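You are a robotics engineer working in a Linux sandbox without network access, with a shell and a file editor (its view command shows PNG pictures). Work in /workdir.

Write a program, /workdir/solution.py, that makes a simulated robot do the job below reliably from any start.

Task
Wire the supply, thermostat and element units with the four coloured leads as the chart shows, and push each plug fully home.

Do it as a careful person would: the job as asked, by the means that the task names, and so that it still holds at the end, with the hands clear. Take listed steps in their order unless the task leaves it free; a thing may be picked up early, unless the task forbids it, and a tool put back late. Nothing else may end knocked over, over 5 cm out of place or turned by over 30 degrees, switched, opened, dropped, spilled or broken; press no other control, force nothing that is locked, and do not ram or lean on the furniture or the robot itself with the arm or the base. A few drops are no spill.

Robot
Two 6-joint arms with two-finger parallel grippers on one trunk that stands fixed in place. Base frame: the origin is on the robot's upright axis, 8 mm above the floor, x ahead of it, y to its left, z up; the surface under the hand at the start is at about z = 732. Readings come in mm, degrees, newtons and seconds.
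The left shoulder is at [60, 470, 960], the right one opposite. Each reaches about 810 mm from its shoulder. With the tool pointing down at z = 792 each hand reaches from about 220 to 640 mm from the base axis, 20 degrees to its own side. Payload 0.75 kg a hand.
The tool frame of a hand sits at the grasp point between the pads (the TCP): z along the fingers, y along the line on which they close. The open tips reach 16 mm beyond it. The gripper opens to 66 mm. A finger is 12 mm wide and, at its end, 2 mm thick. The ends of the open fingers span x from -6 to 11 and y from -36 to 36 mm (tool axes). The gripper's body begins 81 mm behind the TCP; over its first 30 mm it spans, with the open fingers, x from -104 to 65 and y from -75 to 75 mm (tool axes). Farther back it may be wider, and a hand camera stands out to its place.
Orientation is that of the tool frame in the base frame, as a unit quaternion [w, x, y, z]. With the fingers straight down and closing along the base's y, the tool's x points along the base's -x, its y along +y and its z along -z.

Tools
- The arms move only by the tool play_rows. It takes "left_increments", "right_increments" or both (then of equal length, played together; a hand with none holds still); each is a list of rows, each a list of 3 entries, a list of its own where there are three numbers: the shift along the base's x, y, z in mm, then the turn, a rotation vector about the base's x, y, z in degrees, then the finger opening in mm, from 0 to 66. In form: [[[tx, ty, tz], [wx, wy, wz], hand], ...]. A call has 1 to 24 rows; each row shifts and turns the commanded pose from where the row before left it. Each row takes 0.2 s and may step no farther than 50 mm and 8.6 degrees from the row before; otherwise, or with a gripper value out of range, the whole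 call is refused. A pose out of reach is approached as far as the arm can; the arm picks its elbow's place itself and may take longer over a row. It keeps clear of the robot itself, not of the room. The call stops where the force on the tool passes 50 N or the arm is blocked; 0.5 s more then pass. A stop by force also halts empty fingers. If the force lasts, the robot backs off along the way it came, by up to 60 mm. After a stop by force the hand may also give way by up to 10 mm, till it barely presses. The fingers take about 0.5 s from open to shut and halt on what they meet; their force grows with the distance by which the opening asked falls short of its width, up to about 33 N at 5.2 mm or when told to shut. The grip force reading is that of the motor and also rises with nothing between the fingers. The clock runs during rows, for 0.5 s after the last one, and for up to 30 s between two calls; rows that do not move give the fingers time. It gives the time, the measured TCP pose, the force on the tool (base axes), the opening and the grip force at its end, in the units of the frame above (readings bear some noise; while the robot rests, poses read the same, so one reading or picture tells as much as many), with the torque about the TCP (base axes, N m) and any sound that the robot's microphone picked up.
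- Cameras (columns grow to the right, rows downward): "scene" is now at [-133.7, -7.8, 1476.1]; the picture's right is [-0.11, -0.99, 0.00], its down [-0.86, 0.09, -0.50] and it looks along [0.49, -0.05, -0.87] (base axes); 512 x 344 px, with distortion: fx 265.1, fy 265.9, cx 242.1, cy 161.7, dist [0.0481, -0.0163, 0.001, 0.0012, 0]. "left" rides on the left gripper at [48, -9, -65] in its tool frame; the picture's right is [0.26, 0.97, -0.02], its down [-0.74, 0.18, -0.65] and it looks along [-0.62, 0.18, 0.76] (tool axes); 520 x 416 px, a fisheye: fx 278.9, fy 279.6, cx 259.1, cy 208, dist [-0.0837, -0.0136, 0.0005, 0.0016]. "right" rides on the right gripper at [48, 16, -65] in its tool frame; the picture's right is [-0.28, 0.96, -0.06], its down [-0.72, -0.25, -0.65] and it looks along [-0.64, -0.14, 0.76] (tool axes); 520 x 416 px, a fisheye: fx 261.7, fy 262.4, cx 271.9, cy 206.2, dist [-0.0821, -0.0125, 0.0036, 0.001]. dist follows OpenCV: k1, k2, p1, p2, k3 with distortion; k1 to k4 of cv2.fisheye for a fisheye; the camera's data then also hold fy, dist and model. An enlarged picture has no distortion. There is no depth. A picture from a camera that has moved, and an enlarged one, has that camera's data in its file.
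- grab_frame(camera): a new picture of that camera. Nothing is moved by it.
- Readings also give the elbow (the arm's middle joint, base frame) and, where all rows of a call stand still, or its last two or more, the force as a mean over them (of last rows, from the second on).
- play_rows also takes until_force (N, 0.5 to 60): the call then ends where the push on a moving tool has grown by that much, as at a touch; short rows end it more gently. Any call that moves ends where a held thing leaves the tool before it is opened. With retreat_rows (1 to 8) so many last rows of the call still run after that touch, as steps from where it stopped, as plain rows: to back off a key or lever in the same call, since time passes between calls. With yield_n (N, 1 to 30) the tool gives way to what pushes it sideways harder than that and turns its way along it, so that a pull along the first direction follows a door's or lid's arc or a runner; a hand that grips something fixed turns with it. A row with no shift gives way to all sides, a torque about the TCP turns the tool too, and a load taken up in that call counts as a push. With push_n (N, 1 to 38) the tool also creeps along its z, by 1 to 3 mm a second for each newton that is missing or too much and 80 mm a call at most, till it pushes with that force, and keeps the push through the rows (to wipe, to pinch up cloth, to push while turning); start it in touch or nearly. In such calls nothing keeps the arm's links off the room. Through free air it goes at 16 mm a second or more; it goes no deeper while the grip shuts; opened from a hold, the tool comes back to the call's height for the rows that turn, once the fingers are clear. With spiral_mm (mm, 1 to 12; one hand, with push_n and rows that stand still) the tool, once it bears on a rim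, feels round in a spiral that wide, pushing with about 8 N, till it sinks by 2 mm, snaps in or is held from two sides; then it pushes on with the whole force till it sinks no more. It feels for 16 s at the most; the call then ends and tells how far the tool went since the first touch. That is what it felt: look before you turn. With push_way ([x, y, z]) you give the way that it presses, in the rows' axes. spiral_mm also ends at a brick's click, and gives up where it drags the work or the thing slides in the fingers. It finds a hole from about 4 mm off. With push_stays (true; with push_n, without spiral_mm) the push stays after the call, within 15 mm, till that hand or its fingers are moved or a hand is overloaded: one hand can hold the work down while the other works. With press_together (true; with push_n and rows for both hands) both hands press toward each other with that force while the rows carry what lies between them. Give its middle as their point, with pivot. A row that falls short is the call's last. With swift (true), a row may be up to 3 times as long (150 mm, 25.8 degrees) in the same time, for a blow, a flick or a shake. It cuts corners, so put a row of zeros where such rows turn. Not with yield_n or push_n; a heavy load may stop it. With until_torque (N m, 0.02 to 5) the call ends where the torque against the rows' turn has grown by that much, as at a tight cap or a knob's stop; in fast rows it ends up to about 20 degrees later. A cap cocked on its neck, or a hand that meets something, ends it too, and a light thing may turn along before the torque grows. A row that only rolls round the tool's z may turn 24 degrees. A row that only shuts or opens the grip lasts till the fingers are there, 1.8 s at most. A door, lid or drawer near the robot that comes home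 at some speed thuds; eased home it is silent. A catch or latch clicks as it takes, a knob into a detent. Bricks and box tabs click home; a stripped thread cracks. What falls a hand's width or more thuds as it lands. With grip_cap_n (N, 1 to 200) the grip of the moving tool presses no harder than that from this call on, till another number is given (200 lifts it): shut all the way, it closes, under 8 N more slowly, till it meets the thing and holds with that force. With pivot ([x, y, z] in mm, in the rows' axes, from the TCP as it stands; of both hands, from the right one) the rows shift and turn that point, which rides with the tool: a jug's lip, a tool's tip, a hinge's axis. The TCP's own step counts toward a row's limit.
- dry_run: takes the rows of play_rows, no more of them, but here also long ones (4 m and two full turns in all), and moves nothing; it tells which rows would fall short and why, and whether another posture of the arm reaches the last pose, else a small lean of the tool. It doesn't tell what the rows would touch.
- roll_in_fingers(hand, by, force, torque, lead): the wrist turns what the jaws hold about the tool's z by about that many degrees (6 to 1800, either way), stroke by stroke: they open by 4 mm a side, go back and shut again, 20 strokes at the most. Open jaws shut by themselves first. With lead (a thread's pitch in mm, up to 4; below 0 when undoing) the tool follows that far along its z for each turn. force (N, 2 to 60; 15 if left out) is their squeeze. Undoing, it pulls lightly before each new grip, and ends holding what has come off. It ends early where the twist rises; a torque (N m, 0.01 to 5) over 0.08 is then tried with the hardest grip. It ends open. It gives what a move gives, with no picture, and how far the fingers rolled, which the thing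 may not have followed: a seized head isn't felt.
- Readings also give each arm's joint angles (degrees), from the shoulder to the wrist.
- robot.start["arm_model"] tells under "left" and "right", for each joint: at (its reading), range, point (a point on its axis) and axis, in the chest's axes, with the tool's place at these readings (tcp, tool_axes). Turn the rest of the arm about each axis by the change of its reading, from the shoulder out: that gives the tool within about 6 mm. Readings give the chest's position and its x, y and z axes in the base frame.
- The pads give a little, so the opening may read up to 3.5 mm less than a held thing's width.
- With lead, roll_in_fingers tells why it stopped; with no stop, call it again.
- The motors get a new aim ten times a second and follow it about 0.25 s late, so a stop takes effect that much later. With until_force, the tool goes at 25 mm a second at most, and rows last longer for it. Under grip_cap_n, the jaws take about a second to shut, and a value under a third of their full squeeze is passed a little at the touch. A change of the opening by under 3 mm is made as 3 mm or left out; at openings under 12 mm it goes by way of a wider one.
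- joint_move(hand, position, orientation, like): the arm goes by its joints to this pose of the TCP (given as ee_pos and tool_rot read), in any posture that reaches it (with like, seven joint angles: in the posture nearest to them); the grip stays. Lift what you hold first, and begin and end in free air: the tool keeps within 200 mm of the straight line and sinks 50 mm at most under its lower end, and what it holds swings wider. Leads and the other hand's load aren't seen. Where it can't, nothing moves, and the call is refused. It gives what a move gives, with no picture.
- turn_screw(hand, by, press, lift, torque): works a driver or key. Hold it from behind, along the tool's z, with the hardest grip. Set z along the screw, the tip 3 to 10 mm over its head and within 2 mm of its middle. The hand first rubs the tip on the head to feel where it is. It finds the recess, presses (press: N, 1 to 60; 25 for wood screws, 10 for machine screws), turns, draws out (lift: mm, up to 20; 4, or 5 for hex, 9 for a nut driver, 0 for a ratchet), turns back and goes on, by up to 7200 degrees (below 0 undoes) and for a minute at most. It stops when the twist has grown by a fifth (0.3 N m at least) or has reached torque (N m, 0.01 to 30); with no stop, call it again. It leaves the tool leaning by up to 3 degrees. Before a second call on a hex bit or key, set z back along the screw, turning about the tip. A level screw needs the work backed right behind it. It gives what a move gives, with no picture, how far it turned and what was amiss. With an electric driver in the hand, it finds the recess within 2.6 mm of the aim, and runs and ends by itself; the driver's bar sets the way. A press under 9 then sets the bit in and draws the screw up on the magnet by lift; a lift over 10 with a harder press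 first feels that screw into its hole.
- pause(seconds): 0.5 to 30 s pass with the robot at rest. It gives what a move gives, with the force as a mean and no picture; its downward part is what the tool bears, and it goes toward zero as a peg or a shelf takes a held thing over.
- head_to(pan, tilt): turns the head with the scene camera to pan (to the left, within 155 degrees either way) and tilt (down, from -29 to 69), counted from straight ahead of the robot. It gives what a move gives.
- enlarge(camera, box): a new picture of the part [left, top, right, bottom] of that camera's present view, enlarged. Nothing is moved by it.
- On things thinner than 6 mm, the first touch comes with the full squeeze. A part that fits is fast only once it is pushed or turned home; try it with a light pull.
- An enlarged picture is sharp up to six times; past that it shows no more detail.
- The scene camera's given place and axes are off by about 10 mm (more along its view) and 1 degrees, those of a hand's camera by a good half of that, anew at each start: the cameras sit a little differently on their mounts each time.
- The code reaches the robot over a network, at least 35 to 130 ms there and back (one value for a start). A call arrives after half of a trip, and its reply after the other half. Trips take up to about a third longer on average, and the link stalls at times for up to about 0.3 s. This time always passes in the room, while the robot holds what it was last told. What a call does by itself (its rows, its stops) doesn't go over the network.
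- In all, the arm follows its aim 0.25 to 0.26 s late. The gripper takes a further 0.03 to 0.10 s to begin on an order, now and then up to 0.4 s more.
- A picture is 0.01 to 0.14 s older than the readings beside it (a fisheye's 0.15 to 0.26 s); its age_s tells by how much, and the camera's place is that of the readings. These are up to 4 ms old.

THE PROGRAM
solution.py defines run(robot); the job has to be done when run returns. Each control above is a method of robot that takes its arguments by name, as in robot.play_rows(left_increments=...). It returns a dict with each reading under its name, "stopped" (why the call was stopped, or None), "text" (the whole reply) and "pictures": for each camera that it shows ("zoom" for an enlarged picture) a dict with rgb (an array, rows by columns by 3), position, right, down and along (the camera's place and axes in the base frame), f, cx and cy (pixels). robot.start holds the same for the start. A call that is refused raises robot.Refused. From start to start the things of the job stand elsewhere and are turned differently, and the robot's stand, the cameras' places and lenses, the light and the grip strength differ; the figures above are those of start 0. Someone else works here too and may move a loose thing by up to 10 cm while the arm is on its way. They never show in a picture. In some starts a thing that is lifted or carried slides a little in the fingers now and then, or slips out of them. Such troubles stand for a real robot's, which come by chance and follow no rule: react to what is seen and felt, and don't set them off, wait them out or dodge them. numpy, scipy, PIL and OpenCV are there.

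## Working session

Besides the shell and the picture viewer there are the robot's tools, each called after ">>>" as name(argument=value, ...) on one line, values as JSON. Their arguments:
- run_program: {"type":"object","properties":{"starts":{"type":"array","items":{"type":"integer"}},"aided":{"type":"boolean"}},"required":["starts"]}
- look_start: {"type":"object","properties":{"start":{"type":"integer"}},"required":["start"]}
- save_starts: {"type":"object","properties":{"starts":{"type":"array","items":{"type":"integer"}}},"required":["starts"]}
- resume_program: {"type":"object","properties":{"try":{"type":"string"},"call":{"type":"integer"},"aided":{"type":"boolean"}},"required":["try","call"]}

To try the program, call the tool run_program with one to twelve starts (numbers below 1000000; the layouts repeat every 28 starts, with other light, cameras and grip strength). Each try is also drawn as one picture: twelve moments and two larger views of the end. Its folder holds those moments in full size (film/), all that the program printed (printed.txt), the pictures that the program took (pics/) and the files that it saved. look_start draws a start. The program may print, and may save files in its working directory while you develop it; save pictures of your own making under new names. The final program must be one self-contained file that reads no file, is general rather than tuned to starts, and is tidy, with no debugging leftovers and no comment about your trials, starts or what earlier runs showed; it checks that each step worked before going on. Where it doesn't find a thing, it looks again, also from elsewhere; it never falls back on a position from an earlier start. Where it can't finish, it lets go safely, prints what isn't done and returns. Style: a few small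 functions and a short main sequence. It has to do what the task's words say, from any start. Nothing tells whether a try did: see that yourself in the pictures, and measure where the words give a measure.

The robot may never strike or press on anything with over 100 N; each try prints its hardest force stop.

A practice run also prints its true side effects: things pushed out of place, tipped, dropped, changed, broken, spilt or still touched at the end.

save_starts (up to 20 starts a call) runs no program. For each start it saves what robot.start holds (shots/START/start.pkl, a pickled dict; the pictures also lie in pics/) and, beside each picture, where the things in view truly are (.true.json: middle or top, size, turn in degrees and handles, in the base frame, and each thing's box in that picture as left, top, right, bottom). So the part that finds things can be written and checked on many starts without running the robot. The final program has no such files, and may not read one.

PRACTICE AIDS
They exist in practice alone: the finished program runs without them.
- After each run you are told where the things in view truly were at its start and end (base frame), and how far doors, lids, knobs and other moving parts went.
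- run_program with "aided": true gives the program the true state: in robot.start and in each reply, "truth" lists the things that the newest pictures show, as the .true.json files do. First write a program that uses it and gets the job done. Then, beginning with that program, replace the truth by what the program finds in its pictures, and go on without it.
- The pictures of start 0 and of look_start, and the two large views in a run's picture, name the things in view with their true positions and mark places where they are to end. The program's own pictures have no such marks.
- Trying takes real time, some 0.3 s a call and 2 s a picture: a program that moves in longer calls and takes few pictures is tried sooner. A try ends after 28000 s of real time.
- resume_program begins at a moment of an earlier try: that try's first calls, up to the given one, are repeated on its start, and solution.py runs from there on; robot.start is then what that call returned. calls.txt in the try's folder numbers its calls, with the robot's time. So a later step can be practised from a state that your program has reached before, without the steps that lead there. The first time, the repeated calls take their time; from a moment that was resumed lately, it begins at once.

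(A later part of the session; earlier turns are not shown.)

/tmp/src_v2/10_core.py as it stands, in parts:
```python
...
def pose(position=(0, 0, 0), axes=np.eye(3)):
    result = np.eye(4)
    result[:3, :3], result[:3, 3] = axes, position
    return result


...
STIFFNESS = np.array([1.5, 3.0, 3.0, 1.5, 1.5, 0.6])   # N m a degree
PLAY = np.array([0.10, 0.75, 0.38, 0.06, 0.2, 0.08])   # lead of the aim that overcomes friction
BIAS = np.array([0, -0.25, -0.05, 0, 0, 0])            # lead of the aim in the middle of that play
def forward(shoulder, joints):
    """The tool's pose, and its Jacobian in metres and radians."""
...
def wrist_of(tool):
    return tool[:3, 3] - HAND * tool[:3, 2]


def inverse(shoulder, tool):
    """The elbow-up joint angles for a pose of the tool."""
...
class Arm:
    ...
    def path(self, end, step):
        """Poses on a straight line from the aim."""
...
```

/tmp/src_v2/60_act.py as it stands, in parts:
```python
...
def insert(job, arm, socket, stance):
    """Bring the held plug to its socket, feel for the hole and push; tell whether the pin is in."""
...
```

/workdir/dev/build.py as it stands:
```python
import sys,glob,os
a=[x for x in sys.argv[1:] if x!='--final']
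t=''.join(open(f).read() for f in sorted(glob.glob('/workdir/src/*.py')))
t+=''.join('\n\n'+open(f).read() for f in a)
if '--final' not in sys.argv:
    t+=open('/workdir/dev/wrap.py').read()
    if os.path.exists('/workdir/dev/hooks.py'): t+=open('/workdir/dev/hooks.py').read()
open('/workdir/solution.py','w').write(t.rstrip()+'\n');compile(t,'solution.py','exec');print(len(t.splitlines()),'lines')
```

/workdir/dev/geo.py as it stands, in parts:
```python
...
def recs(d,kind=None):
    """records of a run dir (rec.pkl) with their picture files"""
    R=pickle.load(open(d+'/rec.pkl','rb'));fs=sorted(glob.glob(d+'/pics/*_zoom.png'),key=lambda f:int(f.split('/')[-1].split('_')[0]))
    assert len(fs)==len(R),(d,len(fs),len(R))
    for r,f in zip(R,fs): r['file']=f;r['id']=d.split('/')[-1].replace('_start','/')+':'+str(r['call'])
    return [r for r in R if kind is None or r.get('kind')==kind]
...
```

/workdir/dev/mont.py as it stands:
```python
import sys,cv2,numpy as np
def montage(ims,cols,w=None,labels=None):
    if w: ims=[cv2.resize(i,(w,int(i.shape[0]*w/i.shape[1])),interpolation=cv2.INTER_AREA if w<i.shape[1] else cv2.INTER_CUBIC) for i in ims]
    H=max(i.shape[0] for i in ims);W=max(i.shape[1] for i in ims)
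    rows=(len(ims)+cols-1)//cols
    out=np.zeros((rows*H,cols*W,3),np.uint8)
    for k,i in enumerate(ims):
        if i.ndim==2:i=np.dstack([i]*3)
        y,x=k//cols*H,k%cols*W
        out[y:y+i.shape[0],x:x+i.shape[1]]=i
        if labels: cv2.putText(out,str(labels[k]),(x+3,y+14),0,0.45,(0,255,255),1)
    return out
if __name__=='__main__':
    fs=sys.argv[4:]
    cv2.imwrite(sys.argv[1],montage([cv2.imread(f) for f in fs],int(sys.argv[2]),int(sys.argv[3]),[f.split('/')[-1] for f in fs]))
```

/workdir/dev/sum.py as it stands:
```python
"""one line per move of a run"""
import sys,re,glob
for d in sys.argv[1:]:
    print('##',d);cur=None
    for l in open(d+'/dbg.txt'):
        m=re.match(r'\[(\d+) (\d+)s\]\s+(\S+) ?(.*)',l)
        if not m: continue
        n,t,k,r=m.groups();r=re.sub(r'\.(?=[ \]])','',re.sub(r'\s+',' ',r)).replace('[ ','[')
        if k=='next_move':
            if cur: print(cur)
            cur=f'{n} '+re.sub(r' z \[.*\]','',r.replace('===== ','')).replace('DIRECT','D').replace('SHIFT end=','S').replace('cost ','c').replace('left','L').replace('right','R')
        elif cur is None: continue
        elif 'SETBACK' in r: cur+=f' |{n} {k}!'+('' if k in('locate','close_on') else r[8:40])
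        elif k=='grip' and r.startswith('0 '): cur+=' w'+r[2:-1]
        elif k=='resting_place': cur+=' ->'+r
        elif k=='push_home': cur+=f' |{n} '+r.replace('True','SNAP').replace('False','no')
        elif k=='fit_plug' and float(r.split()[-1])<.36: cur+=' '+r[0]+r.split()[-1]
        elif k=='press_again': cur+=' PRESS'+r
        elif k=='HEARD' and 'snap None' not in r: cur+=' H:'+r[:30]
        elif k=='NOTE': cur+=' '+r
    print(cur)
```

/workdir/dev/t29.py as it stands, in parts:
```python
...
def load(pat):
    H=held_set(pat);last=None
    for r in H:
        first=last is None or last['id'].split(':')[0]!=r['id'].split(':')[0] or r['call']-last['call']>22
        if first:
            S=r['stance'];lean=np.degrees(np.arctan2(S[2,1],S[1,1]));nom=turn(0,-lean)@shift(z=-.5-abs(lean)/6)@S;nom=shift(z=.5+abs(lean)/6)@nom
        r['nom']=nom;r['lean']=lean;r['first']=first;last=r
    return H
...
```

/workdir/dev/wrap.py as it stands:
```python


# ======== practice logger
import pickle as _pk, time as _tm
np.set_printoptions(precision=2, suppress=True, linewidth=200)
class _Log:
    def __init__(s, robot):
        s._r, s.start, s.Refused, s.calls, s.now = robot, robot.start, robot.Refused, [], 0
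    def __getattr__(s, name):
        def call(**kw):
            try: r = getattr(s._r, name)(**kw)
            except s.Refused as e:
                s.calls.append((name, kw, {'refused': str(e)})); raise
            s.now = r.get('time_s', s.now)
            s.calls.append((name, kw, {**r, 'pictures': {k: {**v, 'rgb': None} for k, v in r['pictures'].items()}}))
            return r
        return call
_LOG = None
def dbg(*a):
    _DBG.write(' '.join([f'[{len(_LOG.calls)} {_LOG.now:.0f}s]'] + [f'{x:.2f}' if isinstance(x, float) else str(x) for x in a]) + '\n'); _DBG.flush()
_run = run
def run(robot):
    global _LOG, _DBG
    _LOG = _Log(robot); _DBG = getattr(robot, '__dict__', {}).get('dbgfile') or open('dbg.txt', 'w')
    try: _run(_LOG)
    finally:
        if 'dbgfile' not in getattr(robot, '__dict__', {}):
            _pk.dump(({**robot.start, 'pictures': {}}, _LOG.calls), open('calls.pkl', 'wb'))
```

```bash
cd /workdir; python3 dev/sum.py runs/023_start18 runs/023_start24 | cut -c1-330; ls runs/023_start18/film; python3 - <<'E'
import pickle
st,c=pickle.load(open('runs/023_start18/calls.pkl','rb'))
k0=[k for k in range(len(c)) if c[k][2].get('stopped')][0]
for k in list(range(k0-4,k0+10))+[len(c)-1,len(c)]:
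    if c[k-1][0]=='play_rows': print(k,len(list(c[k-1][1].values())[0]),[round(x,1) for x in list(c[k-1][1].values())[0][0][0]],c[k-1][2]['right_ee_pos'],c[k-1][2]['right_ft_force'],c[k-1][2]['right_width'],bool(c[k-1][2]['stopped']))
E
```

```text
## runs/023_start18
82 brown 0 L D [388 203 738 135] c492 w12.6 |109 no [-12.94 -0.46 -1.82] |133 SNAP [0.44 -0.58 0.14]
141 brown 3 L D [377 -73 738 -75] c0 w12.3 |175 SNAP [0.02 -0.7 -0.66]
184 red 5 R D [298 -97 738 -105] c531 w12.3 |220 SNAP [1.56 -0.37 -1.12]
230 red 4 R D [343 138 738 85] c72 w12.6 r0.25 ->[358 17 738 93] H:None stopped in row 4 (right h H:None stopped in row 4 (right h H:None stopped in row 5 (right h H:None stopped in row 5 (right h H:None stopped in row 5 (right h H:None stopped in row 5 (right h H:None stopped in row 5 (right h H:None stopped in row 5 (right h H
## runs/023_start24
81 brown 3 L D [436 -45 747 -85] c421 w12.2 |109 no [-13.39 -0.67 0.46] |123 no [-13.88 -0.49 -0.96] |149 no [-1.85 0.54 -0.41] w12.2 H:None stopped in row 1 (left ha |172 no [-3.1 0.43 -0.38] PRESS3 w12.2 H:None stopped in row 1 (left ha |198 no [-3.25 0.42 0.06] PRESS3 w12.2 |224 no [-1.89 0.01 -0.3 ] PRESS3 w12.2 H:None stopp
259 brown 0 L S38 [501 284 747 39] c185 w2.9 ->[411 250 747 27]
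281 brown 0 L D [446 264 747 15] c0 w12.2 H:None stopped in row 1 (left ha |319 no [-0.3 0.1 -0.89] w12.2 |341 SNAP [0.5 -0.15 -0.43] PRESS0
350 red 5 L D [314 47 747 -100] c486 w12.2 |376 no [-14.44 -1.52 0.82] |390 no [-15.86 -3.82 -0.51] |404 no [-14.85 0.17 -0.27] |418 no [-15.91 -2.62 -2.34] |432 no [-14.49 0.14 -0.35] |446 no [-13.86 0.51 0.59] |470 SNAP [0 0.44 0.91] H:None stopped in row 2 (left ha
480 red 4 R S98 [383 73 747 106] c208 w2.9 ->[365 -68 747 90]
503 red 4 L D [300 83 747 100] c14 w12.2 |529 no [-13.76 -0.38 -1.42] H:None stopped in row 2 (left ha |553 no [-4.02 0.12 -0.45] w12.2 H:None stopped in row 2 (left ha |578 no [-5.15 0.29 -0.33] PRESS4 s0.35 w12.2 H:None stopped in row 2 (left ha |606 no [-4.89 0.48 0.13] PRESS4 w12.2 H:None stopped in row 2 (left ha |631 no [-
692 blue 6 R D [293 -88 747 -95] c605 w12.2 |728 no [-3.46 1.72 -0.25] w13.0 |756 no [-3.12 1.79 -0.9 ] PRESS6 w12.6 |784 SNAP [-0.76 2.21 -0.35] PRESS6
794 blue 1 L D [298 268 747 100] c0 w12.2 |830 SNAP [1.33 -0.03 -0.21] s0.35
840 green 2 L D [328 278 747 115] c622 w12.2 |877 no [-1.82 -0.11 -0.77] w12.2 |903 SNAP [0.72 0.23 -0.17] PRESS2
913 green 7 R S0 [342 -149 747 -165] c150 w12.2 ->[324 -86 747 147]
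937 green 7 R D [316 -104 747 165] c28 w12.2 ->[382 -130 747 147] s0.35
967 green 7 R D [384 -135 747 150] c6 w16.2 w13.7 |1002 no [-14.52 1.31 -0.14] |1025 SNAP [0.66 1.08 -0.72]
00_0s.png
01_18s.png
02_40s.png
03_65s.png
04_88s.png
05_111s.png
06_131s.png
07_165s.png
08_206s.png
09_257s.png
10_318s.png
11_375s.png
247 5 [-4.3, 6.4, 18.3] [417.2, 9.1, 819.8] [5.2, 12.9, -8.6] 12.6 False
248 14 [-5.3, 0.7, 0.4] [380.3, 13.8, 844.4] [12.0, 19.0, -12.8] 12.9 False
249 7 [-3.1, 0.5, -19.0] [374.9, 17.1, 768.9] [10.6, 10.6, 8.0] 12.6 False
250 2 [0.0, 0.0, 0.0] [371.2, 17.0, 764.8] [6.3, 7.5, 6.2] 22.4 False
251 7 [1.8, -1.4, 8.2] [367.3, 14.1, 793.5] [16.9, 25.1, -5.4] 22.1 False
252 6 [-1.5, 2.5, 34.1] [378.2, 16.1, 850.8] [10.2, 16.1, -6.8] 25.2 True
253 2 [0.0, 0.0, 0.0] [377.8, 15.9, 850.4] [4.5, 9.9, -8.5] 25.2 False
254 6 [-0.2, -3.3, 7.3] [375.1, 16.2, 848.7] [0.8, 4.6, -5.3] 28.8 True
255 2 [0.0, 0.0, 0.0] [377.7, 16.2, 849.2] [5.6, 10.6, -6.1] 25.5 False
256 6 [0.5, -3.2, 7.6] [377.3, 15.8, 851.7] [0.7, 3.1, -5.3] 29.1 True
257 2 [0.0, 0.0, 0.0] [379.5, 16.6, 852.5] [6.6, 9.6, -5.7] 25.2 False
258 6 [0.4, -3.1, 7.6] [376.1, 16.5, 852.1] [3.5, 6.7, -7.4] 29.7 True
259 2 [0.0, 0.0, 0.0] [379.8, 16.3, 852.7] [5.9, 10.0, -6.7] 24.9 False
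260 6 [0.7, -3.3, 7.6] [377.1, 16.3, 850.5] [1.0, 3.6, -5.1] 27.7 True
333 2 [0.0, 0.0, 0.0] [377.5, 1.9, 855.1] [5.6, 8.8, -6.0] 25.2 False
334 6 [-0.9, -3.3, 7.2] [375.8, 1.1, 854.7] [4.7, 9.0, -6.6] 29.1 True
```

View /workdir/runs/023_start18/film.png

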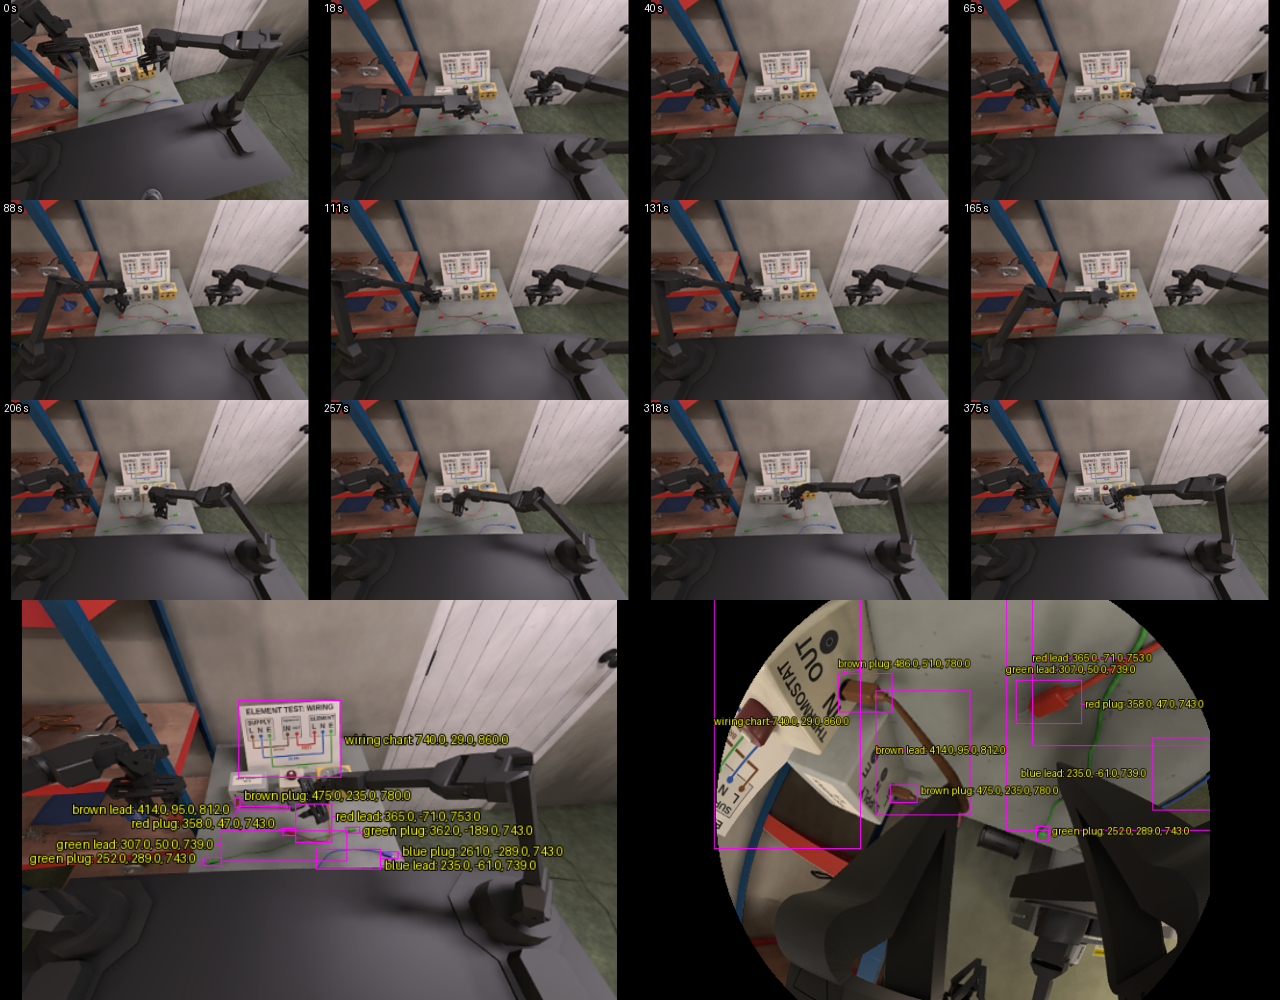

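```bash
cd /workdir && awk -F'[][ ]' '($2>=230 && $2<=252)' runs/023_start18/dbg.txt | cut -c1-150 | sed 's/  */ /g' | grep -v scene; python3 - <<'E'
import sys;sys.path.insert(0,'dev')
from geo import *
R=[r for r in recs('runs/023_start18') if r['call']>=230]
print([(r['call'],r['kind']) for r in R])
cv2.imwrite('view/m.png',montage([cv2.imread(r['file']) for r in R],3,500,labels=[r['id'] for r in R]))
E
```

```text
[230 238s] next_move ===== red 4 right DIRECT [343. 138. 738. 85.] z [ 0.45 0. -0.89] cost 72
[233 245s] fit_plug right [ 2.06 2.37 0.49 3.3 -4.35 3.75] 0.46
[233 245s] locate [2.06 2.37 0. 0. 0. 3.63]
[235 248s] adv 0.00 [0.02 0.1 1.13 0.16 0.35 0.13] [ -9.2 -15.6 4.1] 
[236 249s] adv 0.00 [0.69 1.43 1.65 0.29 0.17 0.17] [-11.7 -19.9 3.6] 
[237 249s] adv 0.00 [0.41 1.29 1.46 0.32 0.19 0.12] [ -6.9 -12.5 4.2] 
[238 250s] adv 0.00 [ 0.57 0.99 1.63 0.47 -0.19 0.42] [3. 4.7 3. ] 
[239 251s] adv 0.00 [ 0.34 0.75 1.04 0.63 -0.15 0.31] [2.7 4.1 2.7] 
[240 252s] adv 0.00 [ 0.56 0.44 2.05 0.47 -0.15 0.3 ] [-5.3 -9.6 7.3] 
[241 253s] grip 0 12.60
[241 253s] close_on [ 0.4 1.35 2.25 0.73 -0.24 0.37] 13.13
[245 262s] carry 12.6 [-0.47 9.27 3.16]
[246 262s] fit_plug right [-1.3 0.42 -0.72 -0.55 -2.38 0.75] 0.25
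[246 262s] resting_place [358. 17. 738. 93.]
[249 269s] carry 12.6 [9.29 8.54 7.67]
[250 271s] grip 22.60 22.40
[252 274s] HEARD None stopped in row 4 (right hand): the force on the tool passed its limit at 50 N (the readings are from after the stop); the comm
[(230, 'survey'), (233, 'locate'), (246, 'held_stance')]
```

View /workdir/view/m.png

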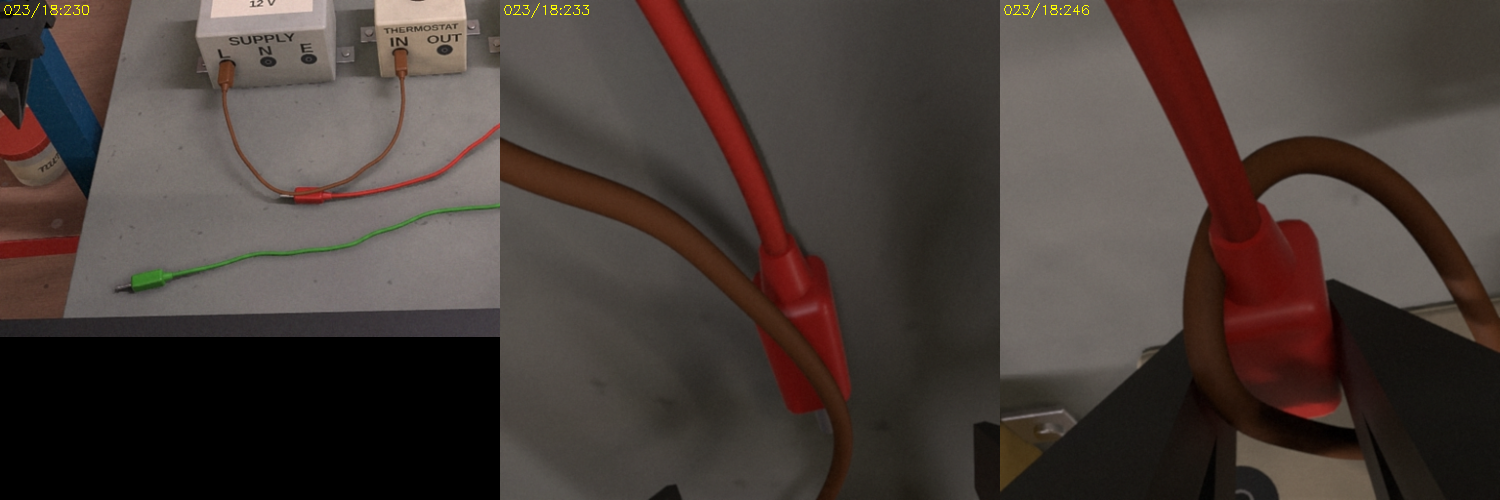

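```bash
cd /workdir && cat > solution.py <<'E'
def run(robot):
    robot.grab_frame(camera="left")
    robot.enlarge(camera="left",box=[160,100,360,300])
    robot.enlarge(camera="scene",box=[190,110,290,190])
    raise SystemExit
E
```

```text
(no output)
```

>>> resume_program(try="022_start14", call=304)

```text
start 14: the program ran to its end; ended at 319 s after 3 calls; force stops 5, the hardest at 50 N; side effects: rig brown lead b is still touched; picture: runs/024_start14/film.png
truly, at the start (base frame, mm): blue lead middle [278.0, -1.0, 735.0]; blue plug middle [260.0, 237.0, 738.0], turned -73.0 degrees; blue plug middle [252.0, -227.0, 738.0], turned -66.0 degrees; red lead middle [311.0, 1.0, 736.0]; red plug middle [299.0, 163.0, 738.0], turned -66.0 degrees; red plug middle [268.0, -151.0, 739.0], turned -123.0 degrees; green lead middle [445.0, -51.0, 735.0]; green plug middle [375.0, 155.0, 738.0], turned -98.0 degrees; green plug middle [501.0, -264.0, 738.0], turned -45.0 degrees; brown lead middle [430.0, 74.0, 735.0]; brown plug middle [399.0, 256.0, 738.0], turned -119.0 degrees; brown plug middle [404.0, -116.0, 738.0], turned -55.0 degrees; wiring chart middle [712.0, 93.0, 859.0], turned -80.0 degrees
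truly, at the end (base frame, mm): blue lead middle [278.0, -1.0, 735.0]; blue plug middle [260.0, 238.0, 738.0], turned -72.0 degrees; blue plug middle [252.0, -227.0, 738.0], turned -65.0 degrees; red lead middle [311.0, 1.0, 736.0]; red plug middle [299.0, 163.0, 738.0], turned -66.0 degrees; red plug middle [268.0, -151.0, 739.0], turned -123.0 degrees; green lead middle [404.0, -60.0, 750.0]; green plug middle [490.0, 111.0, 774.0], turned 48.0 degrees; green plug middle [508.0, -218.0, 774.0], turned 93.0 degrees; brown lead middle [409.0, 102.0, 745.0]; brown plug middle [397.0, 286.0, 739.0], turned 7.0 degrees; brown plug middle [495.0, 12.0, 774.0], turned 63.0 degrees; wiring chart middle [712.0, 93.0, 859.0], turned -80.0 degrees
```

```bash
cd /workdir && python3 dev/build.py; python3 dev/mont.py view/m.png 3 500 $(ls runs/024_start14/pics/*.png | tail -3)
```

```text
1238 lines
```

View /workdir/view/m.png

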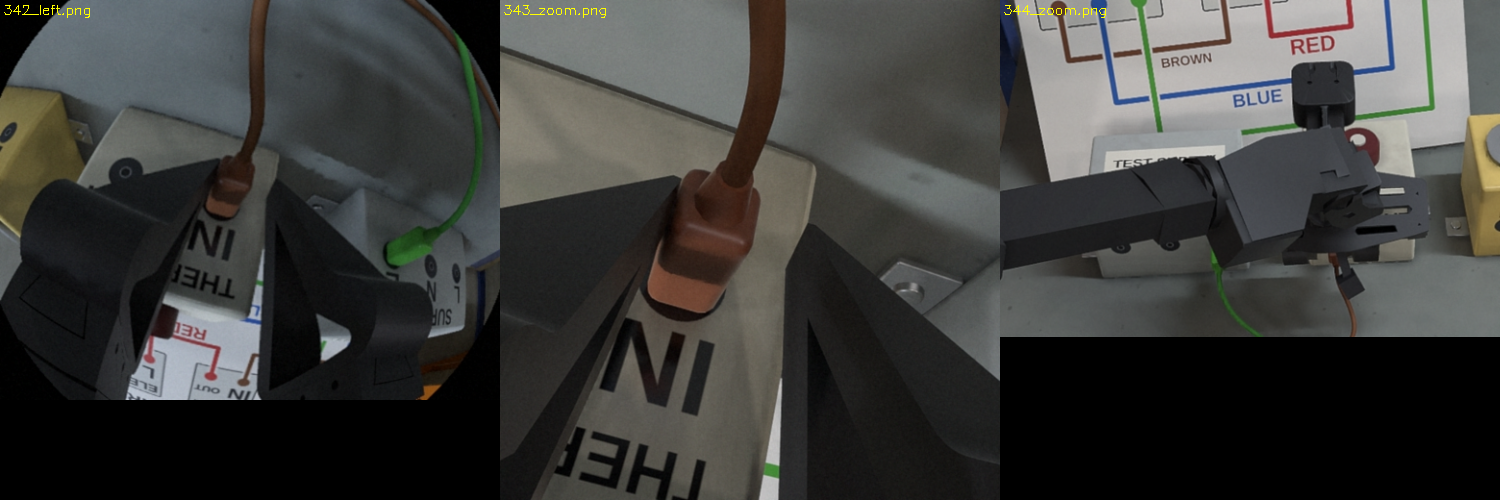

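```bash
cd /workdir && cat runs/019_start12/printed.txt runs/018_start12/printed.txt | cut -c1-200; cat > dev/t37.py <<'E'
"""forces of the pushes"""
from geo import *
import re
for d in sys.argv[1:]:
    st,c=pickle.load(open(d+'/calls.pkl','rb'));t=open(d+'/dbg.txt').read()
    push={int(a):float(b) for a,b in re.findall(r'\[(\d+) \d+s\]\s+adv (\S+)',t)};out=[]
    for k,ok,x in re.findall(r'\[(\d+) \d+s\] push_home (True|False) \[\s*(\S+)',t):
        k=int(k)
        if float(x)<-9: continue
        n=list(c[k-1][1])[0].split('_')[0];sh=np.array([60,470 if n=='left' else -470,960.]);j=k;best=None
        ks=[]
        while j==k or j in push: ks.append(j);j-=1
        ks=ks[::-1];sn=[j for j in ks if 'snap' in str(c[j-1][2].get('heard'))]
        for j in ks:
            if sn and j>=sn[0] or j not in push: break
            r=c[j-1][2];T=pose(r[n+'_ee_pos'],Rotation.from_quat(np.roll(r[n+'_tool_rot'],-1)).as_matrix());q=inverse(sh,T);J=forward(sh,q)[1]
            F=-np.array(r[n+'_ft_force']);lever=(wrist_of(T)-T[:3,3])/1000;tau=J.T@np.r_[F,np.cross(lever,F)-r[n+'_moment']]
            rad=(wrist_of(T)-sh)*(1,1,0);rad/=norm(rad);tan=np.array([rad[1],-rad[0],0])*np.sign(rad[1])
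            dq=np.linalg.solve(J,[1,0,0,0,0,0]);fr=np.linalg.solve(J.T,(BIAS+PLAY*np.sign(dq))*STIFFNESS)[:3]
            ax=(F-fr)[0]
            if best is None or ax>best[0]: best=(ax,push[j],F@rad,F@tan,fr@rad)
        if best: out.append(f"{n[0]}{'' if ok=='True' else 'X' if c[k-1][2]['stopped'] else 'x'}{best[0]:.0f}"+(f"(p{best[1]:.0f} r{best[2]:.0f}-{best[4]:.0f} t{best[3]:.0f})" if ok!='True' else ''))
    print(d[5:],*out)
E
python3 dev/t37.py runs/020_* runs/022_* runs/023_*
```

```text
[509.0, 84.7, 804.0]
[510.1, 84.5, 803.7] [-31.5, 16.7, 5.0] None None
[510.2, 84.5, 803.7] [-39.3, 25.4, 3.9] None None
[509.9, 84.7, 803.8] [-4.5, 3.6, 2.1] None stopped in row 3 (left hand): the force on the tool passed its limit at 50 N (the readings are from after the stop); the commanded pose is now the measured o
[509.0, 84.7, 804.0]
[510.0, 84.6, 803.7] [-30.3, 15.8, 4.4] None None
[510.2, 84.5, 803.7] [-33.5, 18.3, 4.3] None None
[509.9, 84.6, 803.8] [-4.3, 4.1, 2.2] None stopped in row 2 (left hand): the force on the tool passed its limit at 50 N (the readings are from after the stop); the commanded pose is now the measured o
020_start0 l17 l16 l20 r17 l31 l15 r16 r24
020_start1 r18 r16 r15 lx30(p22 r42-14 t16) l20 l15
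020_start2 l18 r16 r23 r17 l19 l25 l20 r9
020_start3 l5 r8 l15 l10 l8 r8 r5
020_start4 r16 l15 l21 r13 r13 r25 r19 l27
020_start5 l17 l17 l17 r15 l22 l12
020_start6 l17 l9 l9 r16 l15 r19 r16 l15
020_start7 r16 l10 l9 l15 r15 r12 r13 l13
022_start10 l8 l7 r6 l8 l5 r5 l7 r6
022_start11 l19 r17 l24 l22 r15 l22 r17 r25
022_start13 r17 r9 l5 l7 r3 l5 r5 l7
022_start14 l15 rX36(p22 r48-11 t10) r31 rX23(p15 r45-19 t9) rX26(p20 r42-18 t15) l13 l14 r18 l16 r17 rX30(p20 r47-18 t14) r26
022_start15 r15 l13 l9 l10 l9 l8 l19 rx19(p15 r29-11 t9) r19
022_start16 l11 r8 r10 l8 rx33(p25 r41-11 t17) r4 rX33(p22 r44-15 t18) r8 l13 r14
022_start8 r16 l15 r26 lX29(p20 r40-12 t11) l12 rx32(p22 r47-15 t12) r15 l20 l20 r19
022_start9 r27 lX35(p22 r47-12 t12) l20 r27 l18 l16 lx26(p25 r36-16 t18) l16 r19 r16
023_start17 r35 l11 l18 r24 r30 r21 r20 l24
023_start18 l16 l14 r20
023_start19 r21 l18 r26 l19 r27 r17 r28 l12
023_start20 l19 lx25(p25 r34-14 t17) l20 r19 l20 r23 r16 l21 r24
023_start21 r22 l15 r20 r27 l18 l13 l14 r15
023_start22 l16 l16 l16 r17 l11 l16 r16 l23
023_start23 l21 l13 r12 l13 r11 l16 l14 r16
023_start24 lx25(p25 r36-15 t15) lX22(p10 r41-16 t8) lX27(p18 r44-17 t13) lx25(p25 r35-17 t17) l23 lX33(p22 r44-10 t9) l17 l14 lX28(p18 r49-19 t11) lX26(p15 r44-18 t11) lX20(p15 r39-18 t10) lX23(p15 r43-19 t10) lX19(p12 r38-20 t10) l15 rx25(p22 r32-12 t15) rx33(p22 r44-13 t16) r27 l22 lx31(p25 r42-12 t13) l18 r21
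023_start25 l24 r13 r14 l25 r16 l16 r18 r24
023_start26 l18 l14 r12 l18 r13 l14 r23 r18
023_start27 r20 r16 l17 l15 r11 l15 r16 l18
```

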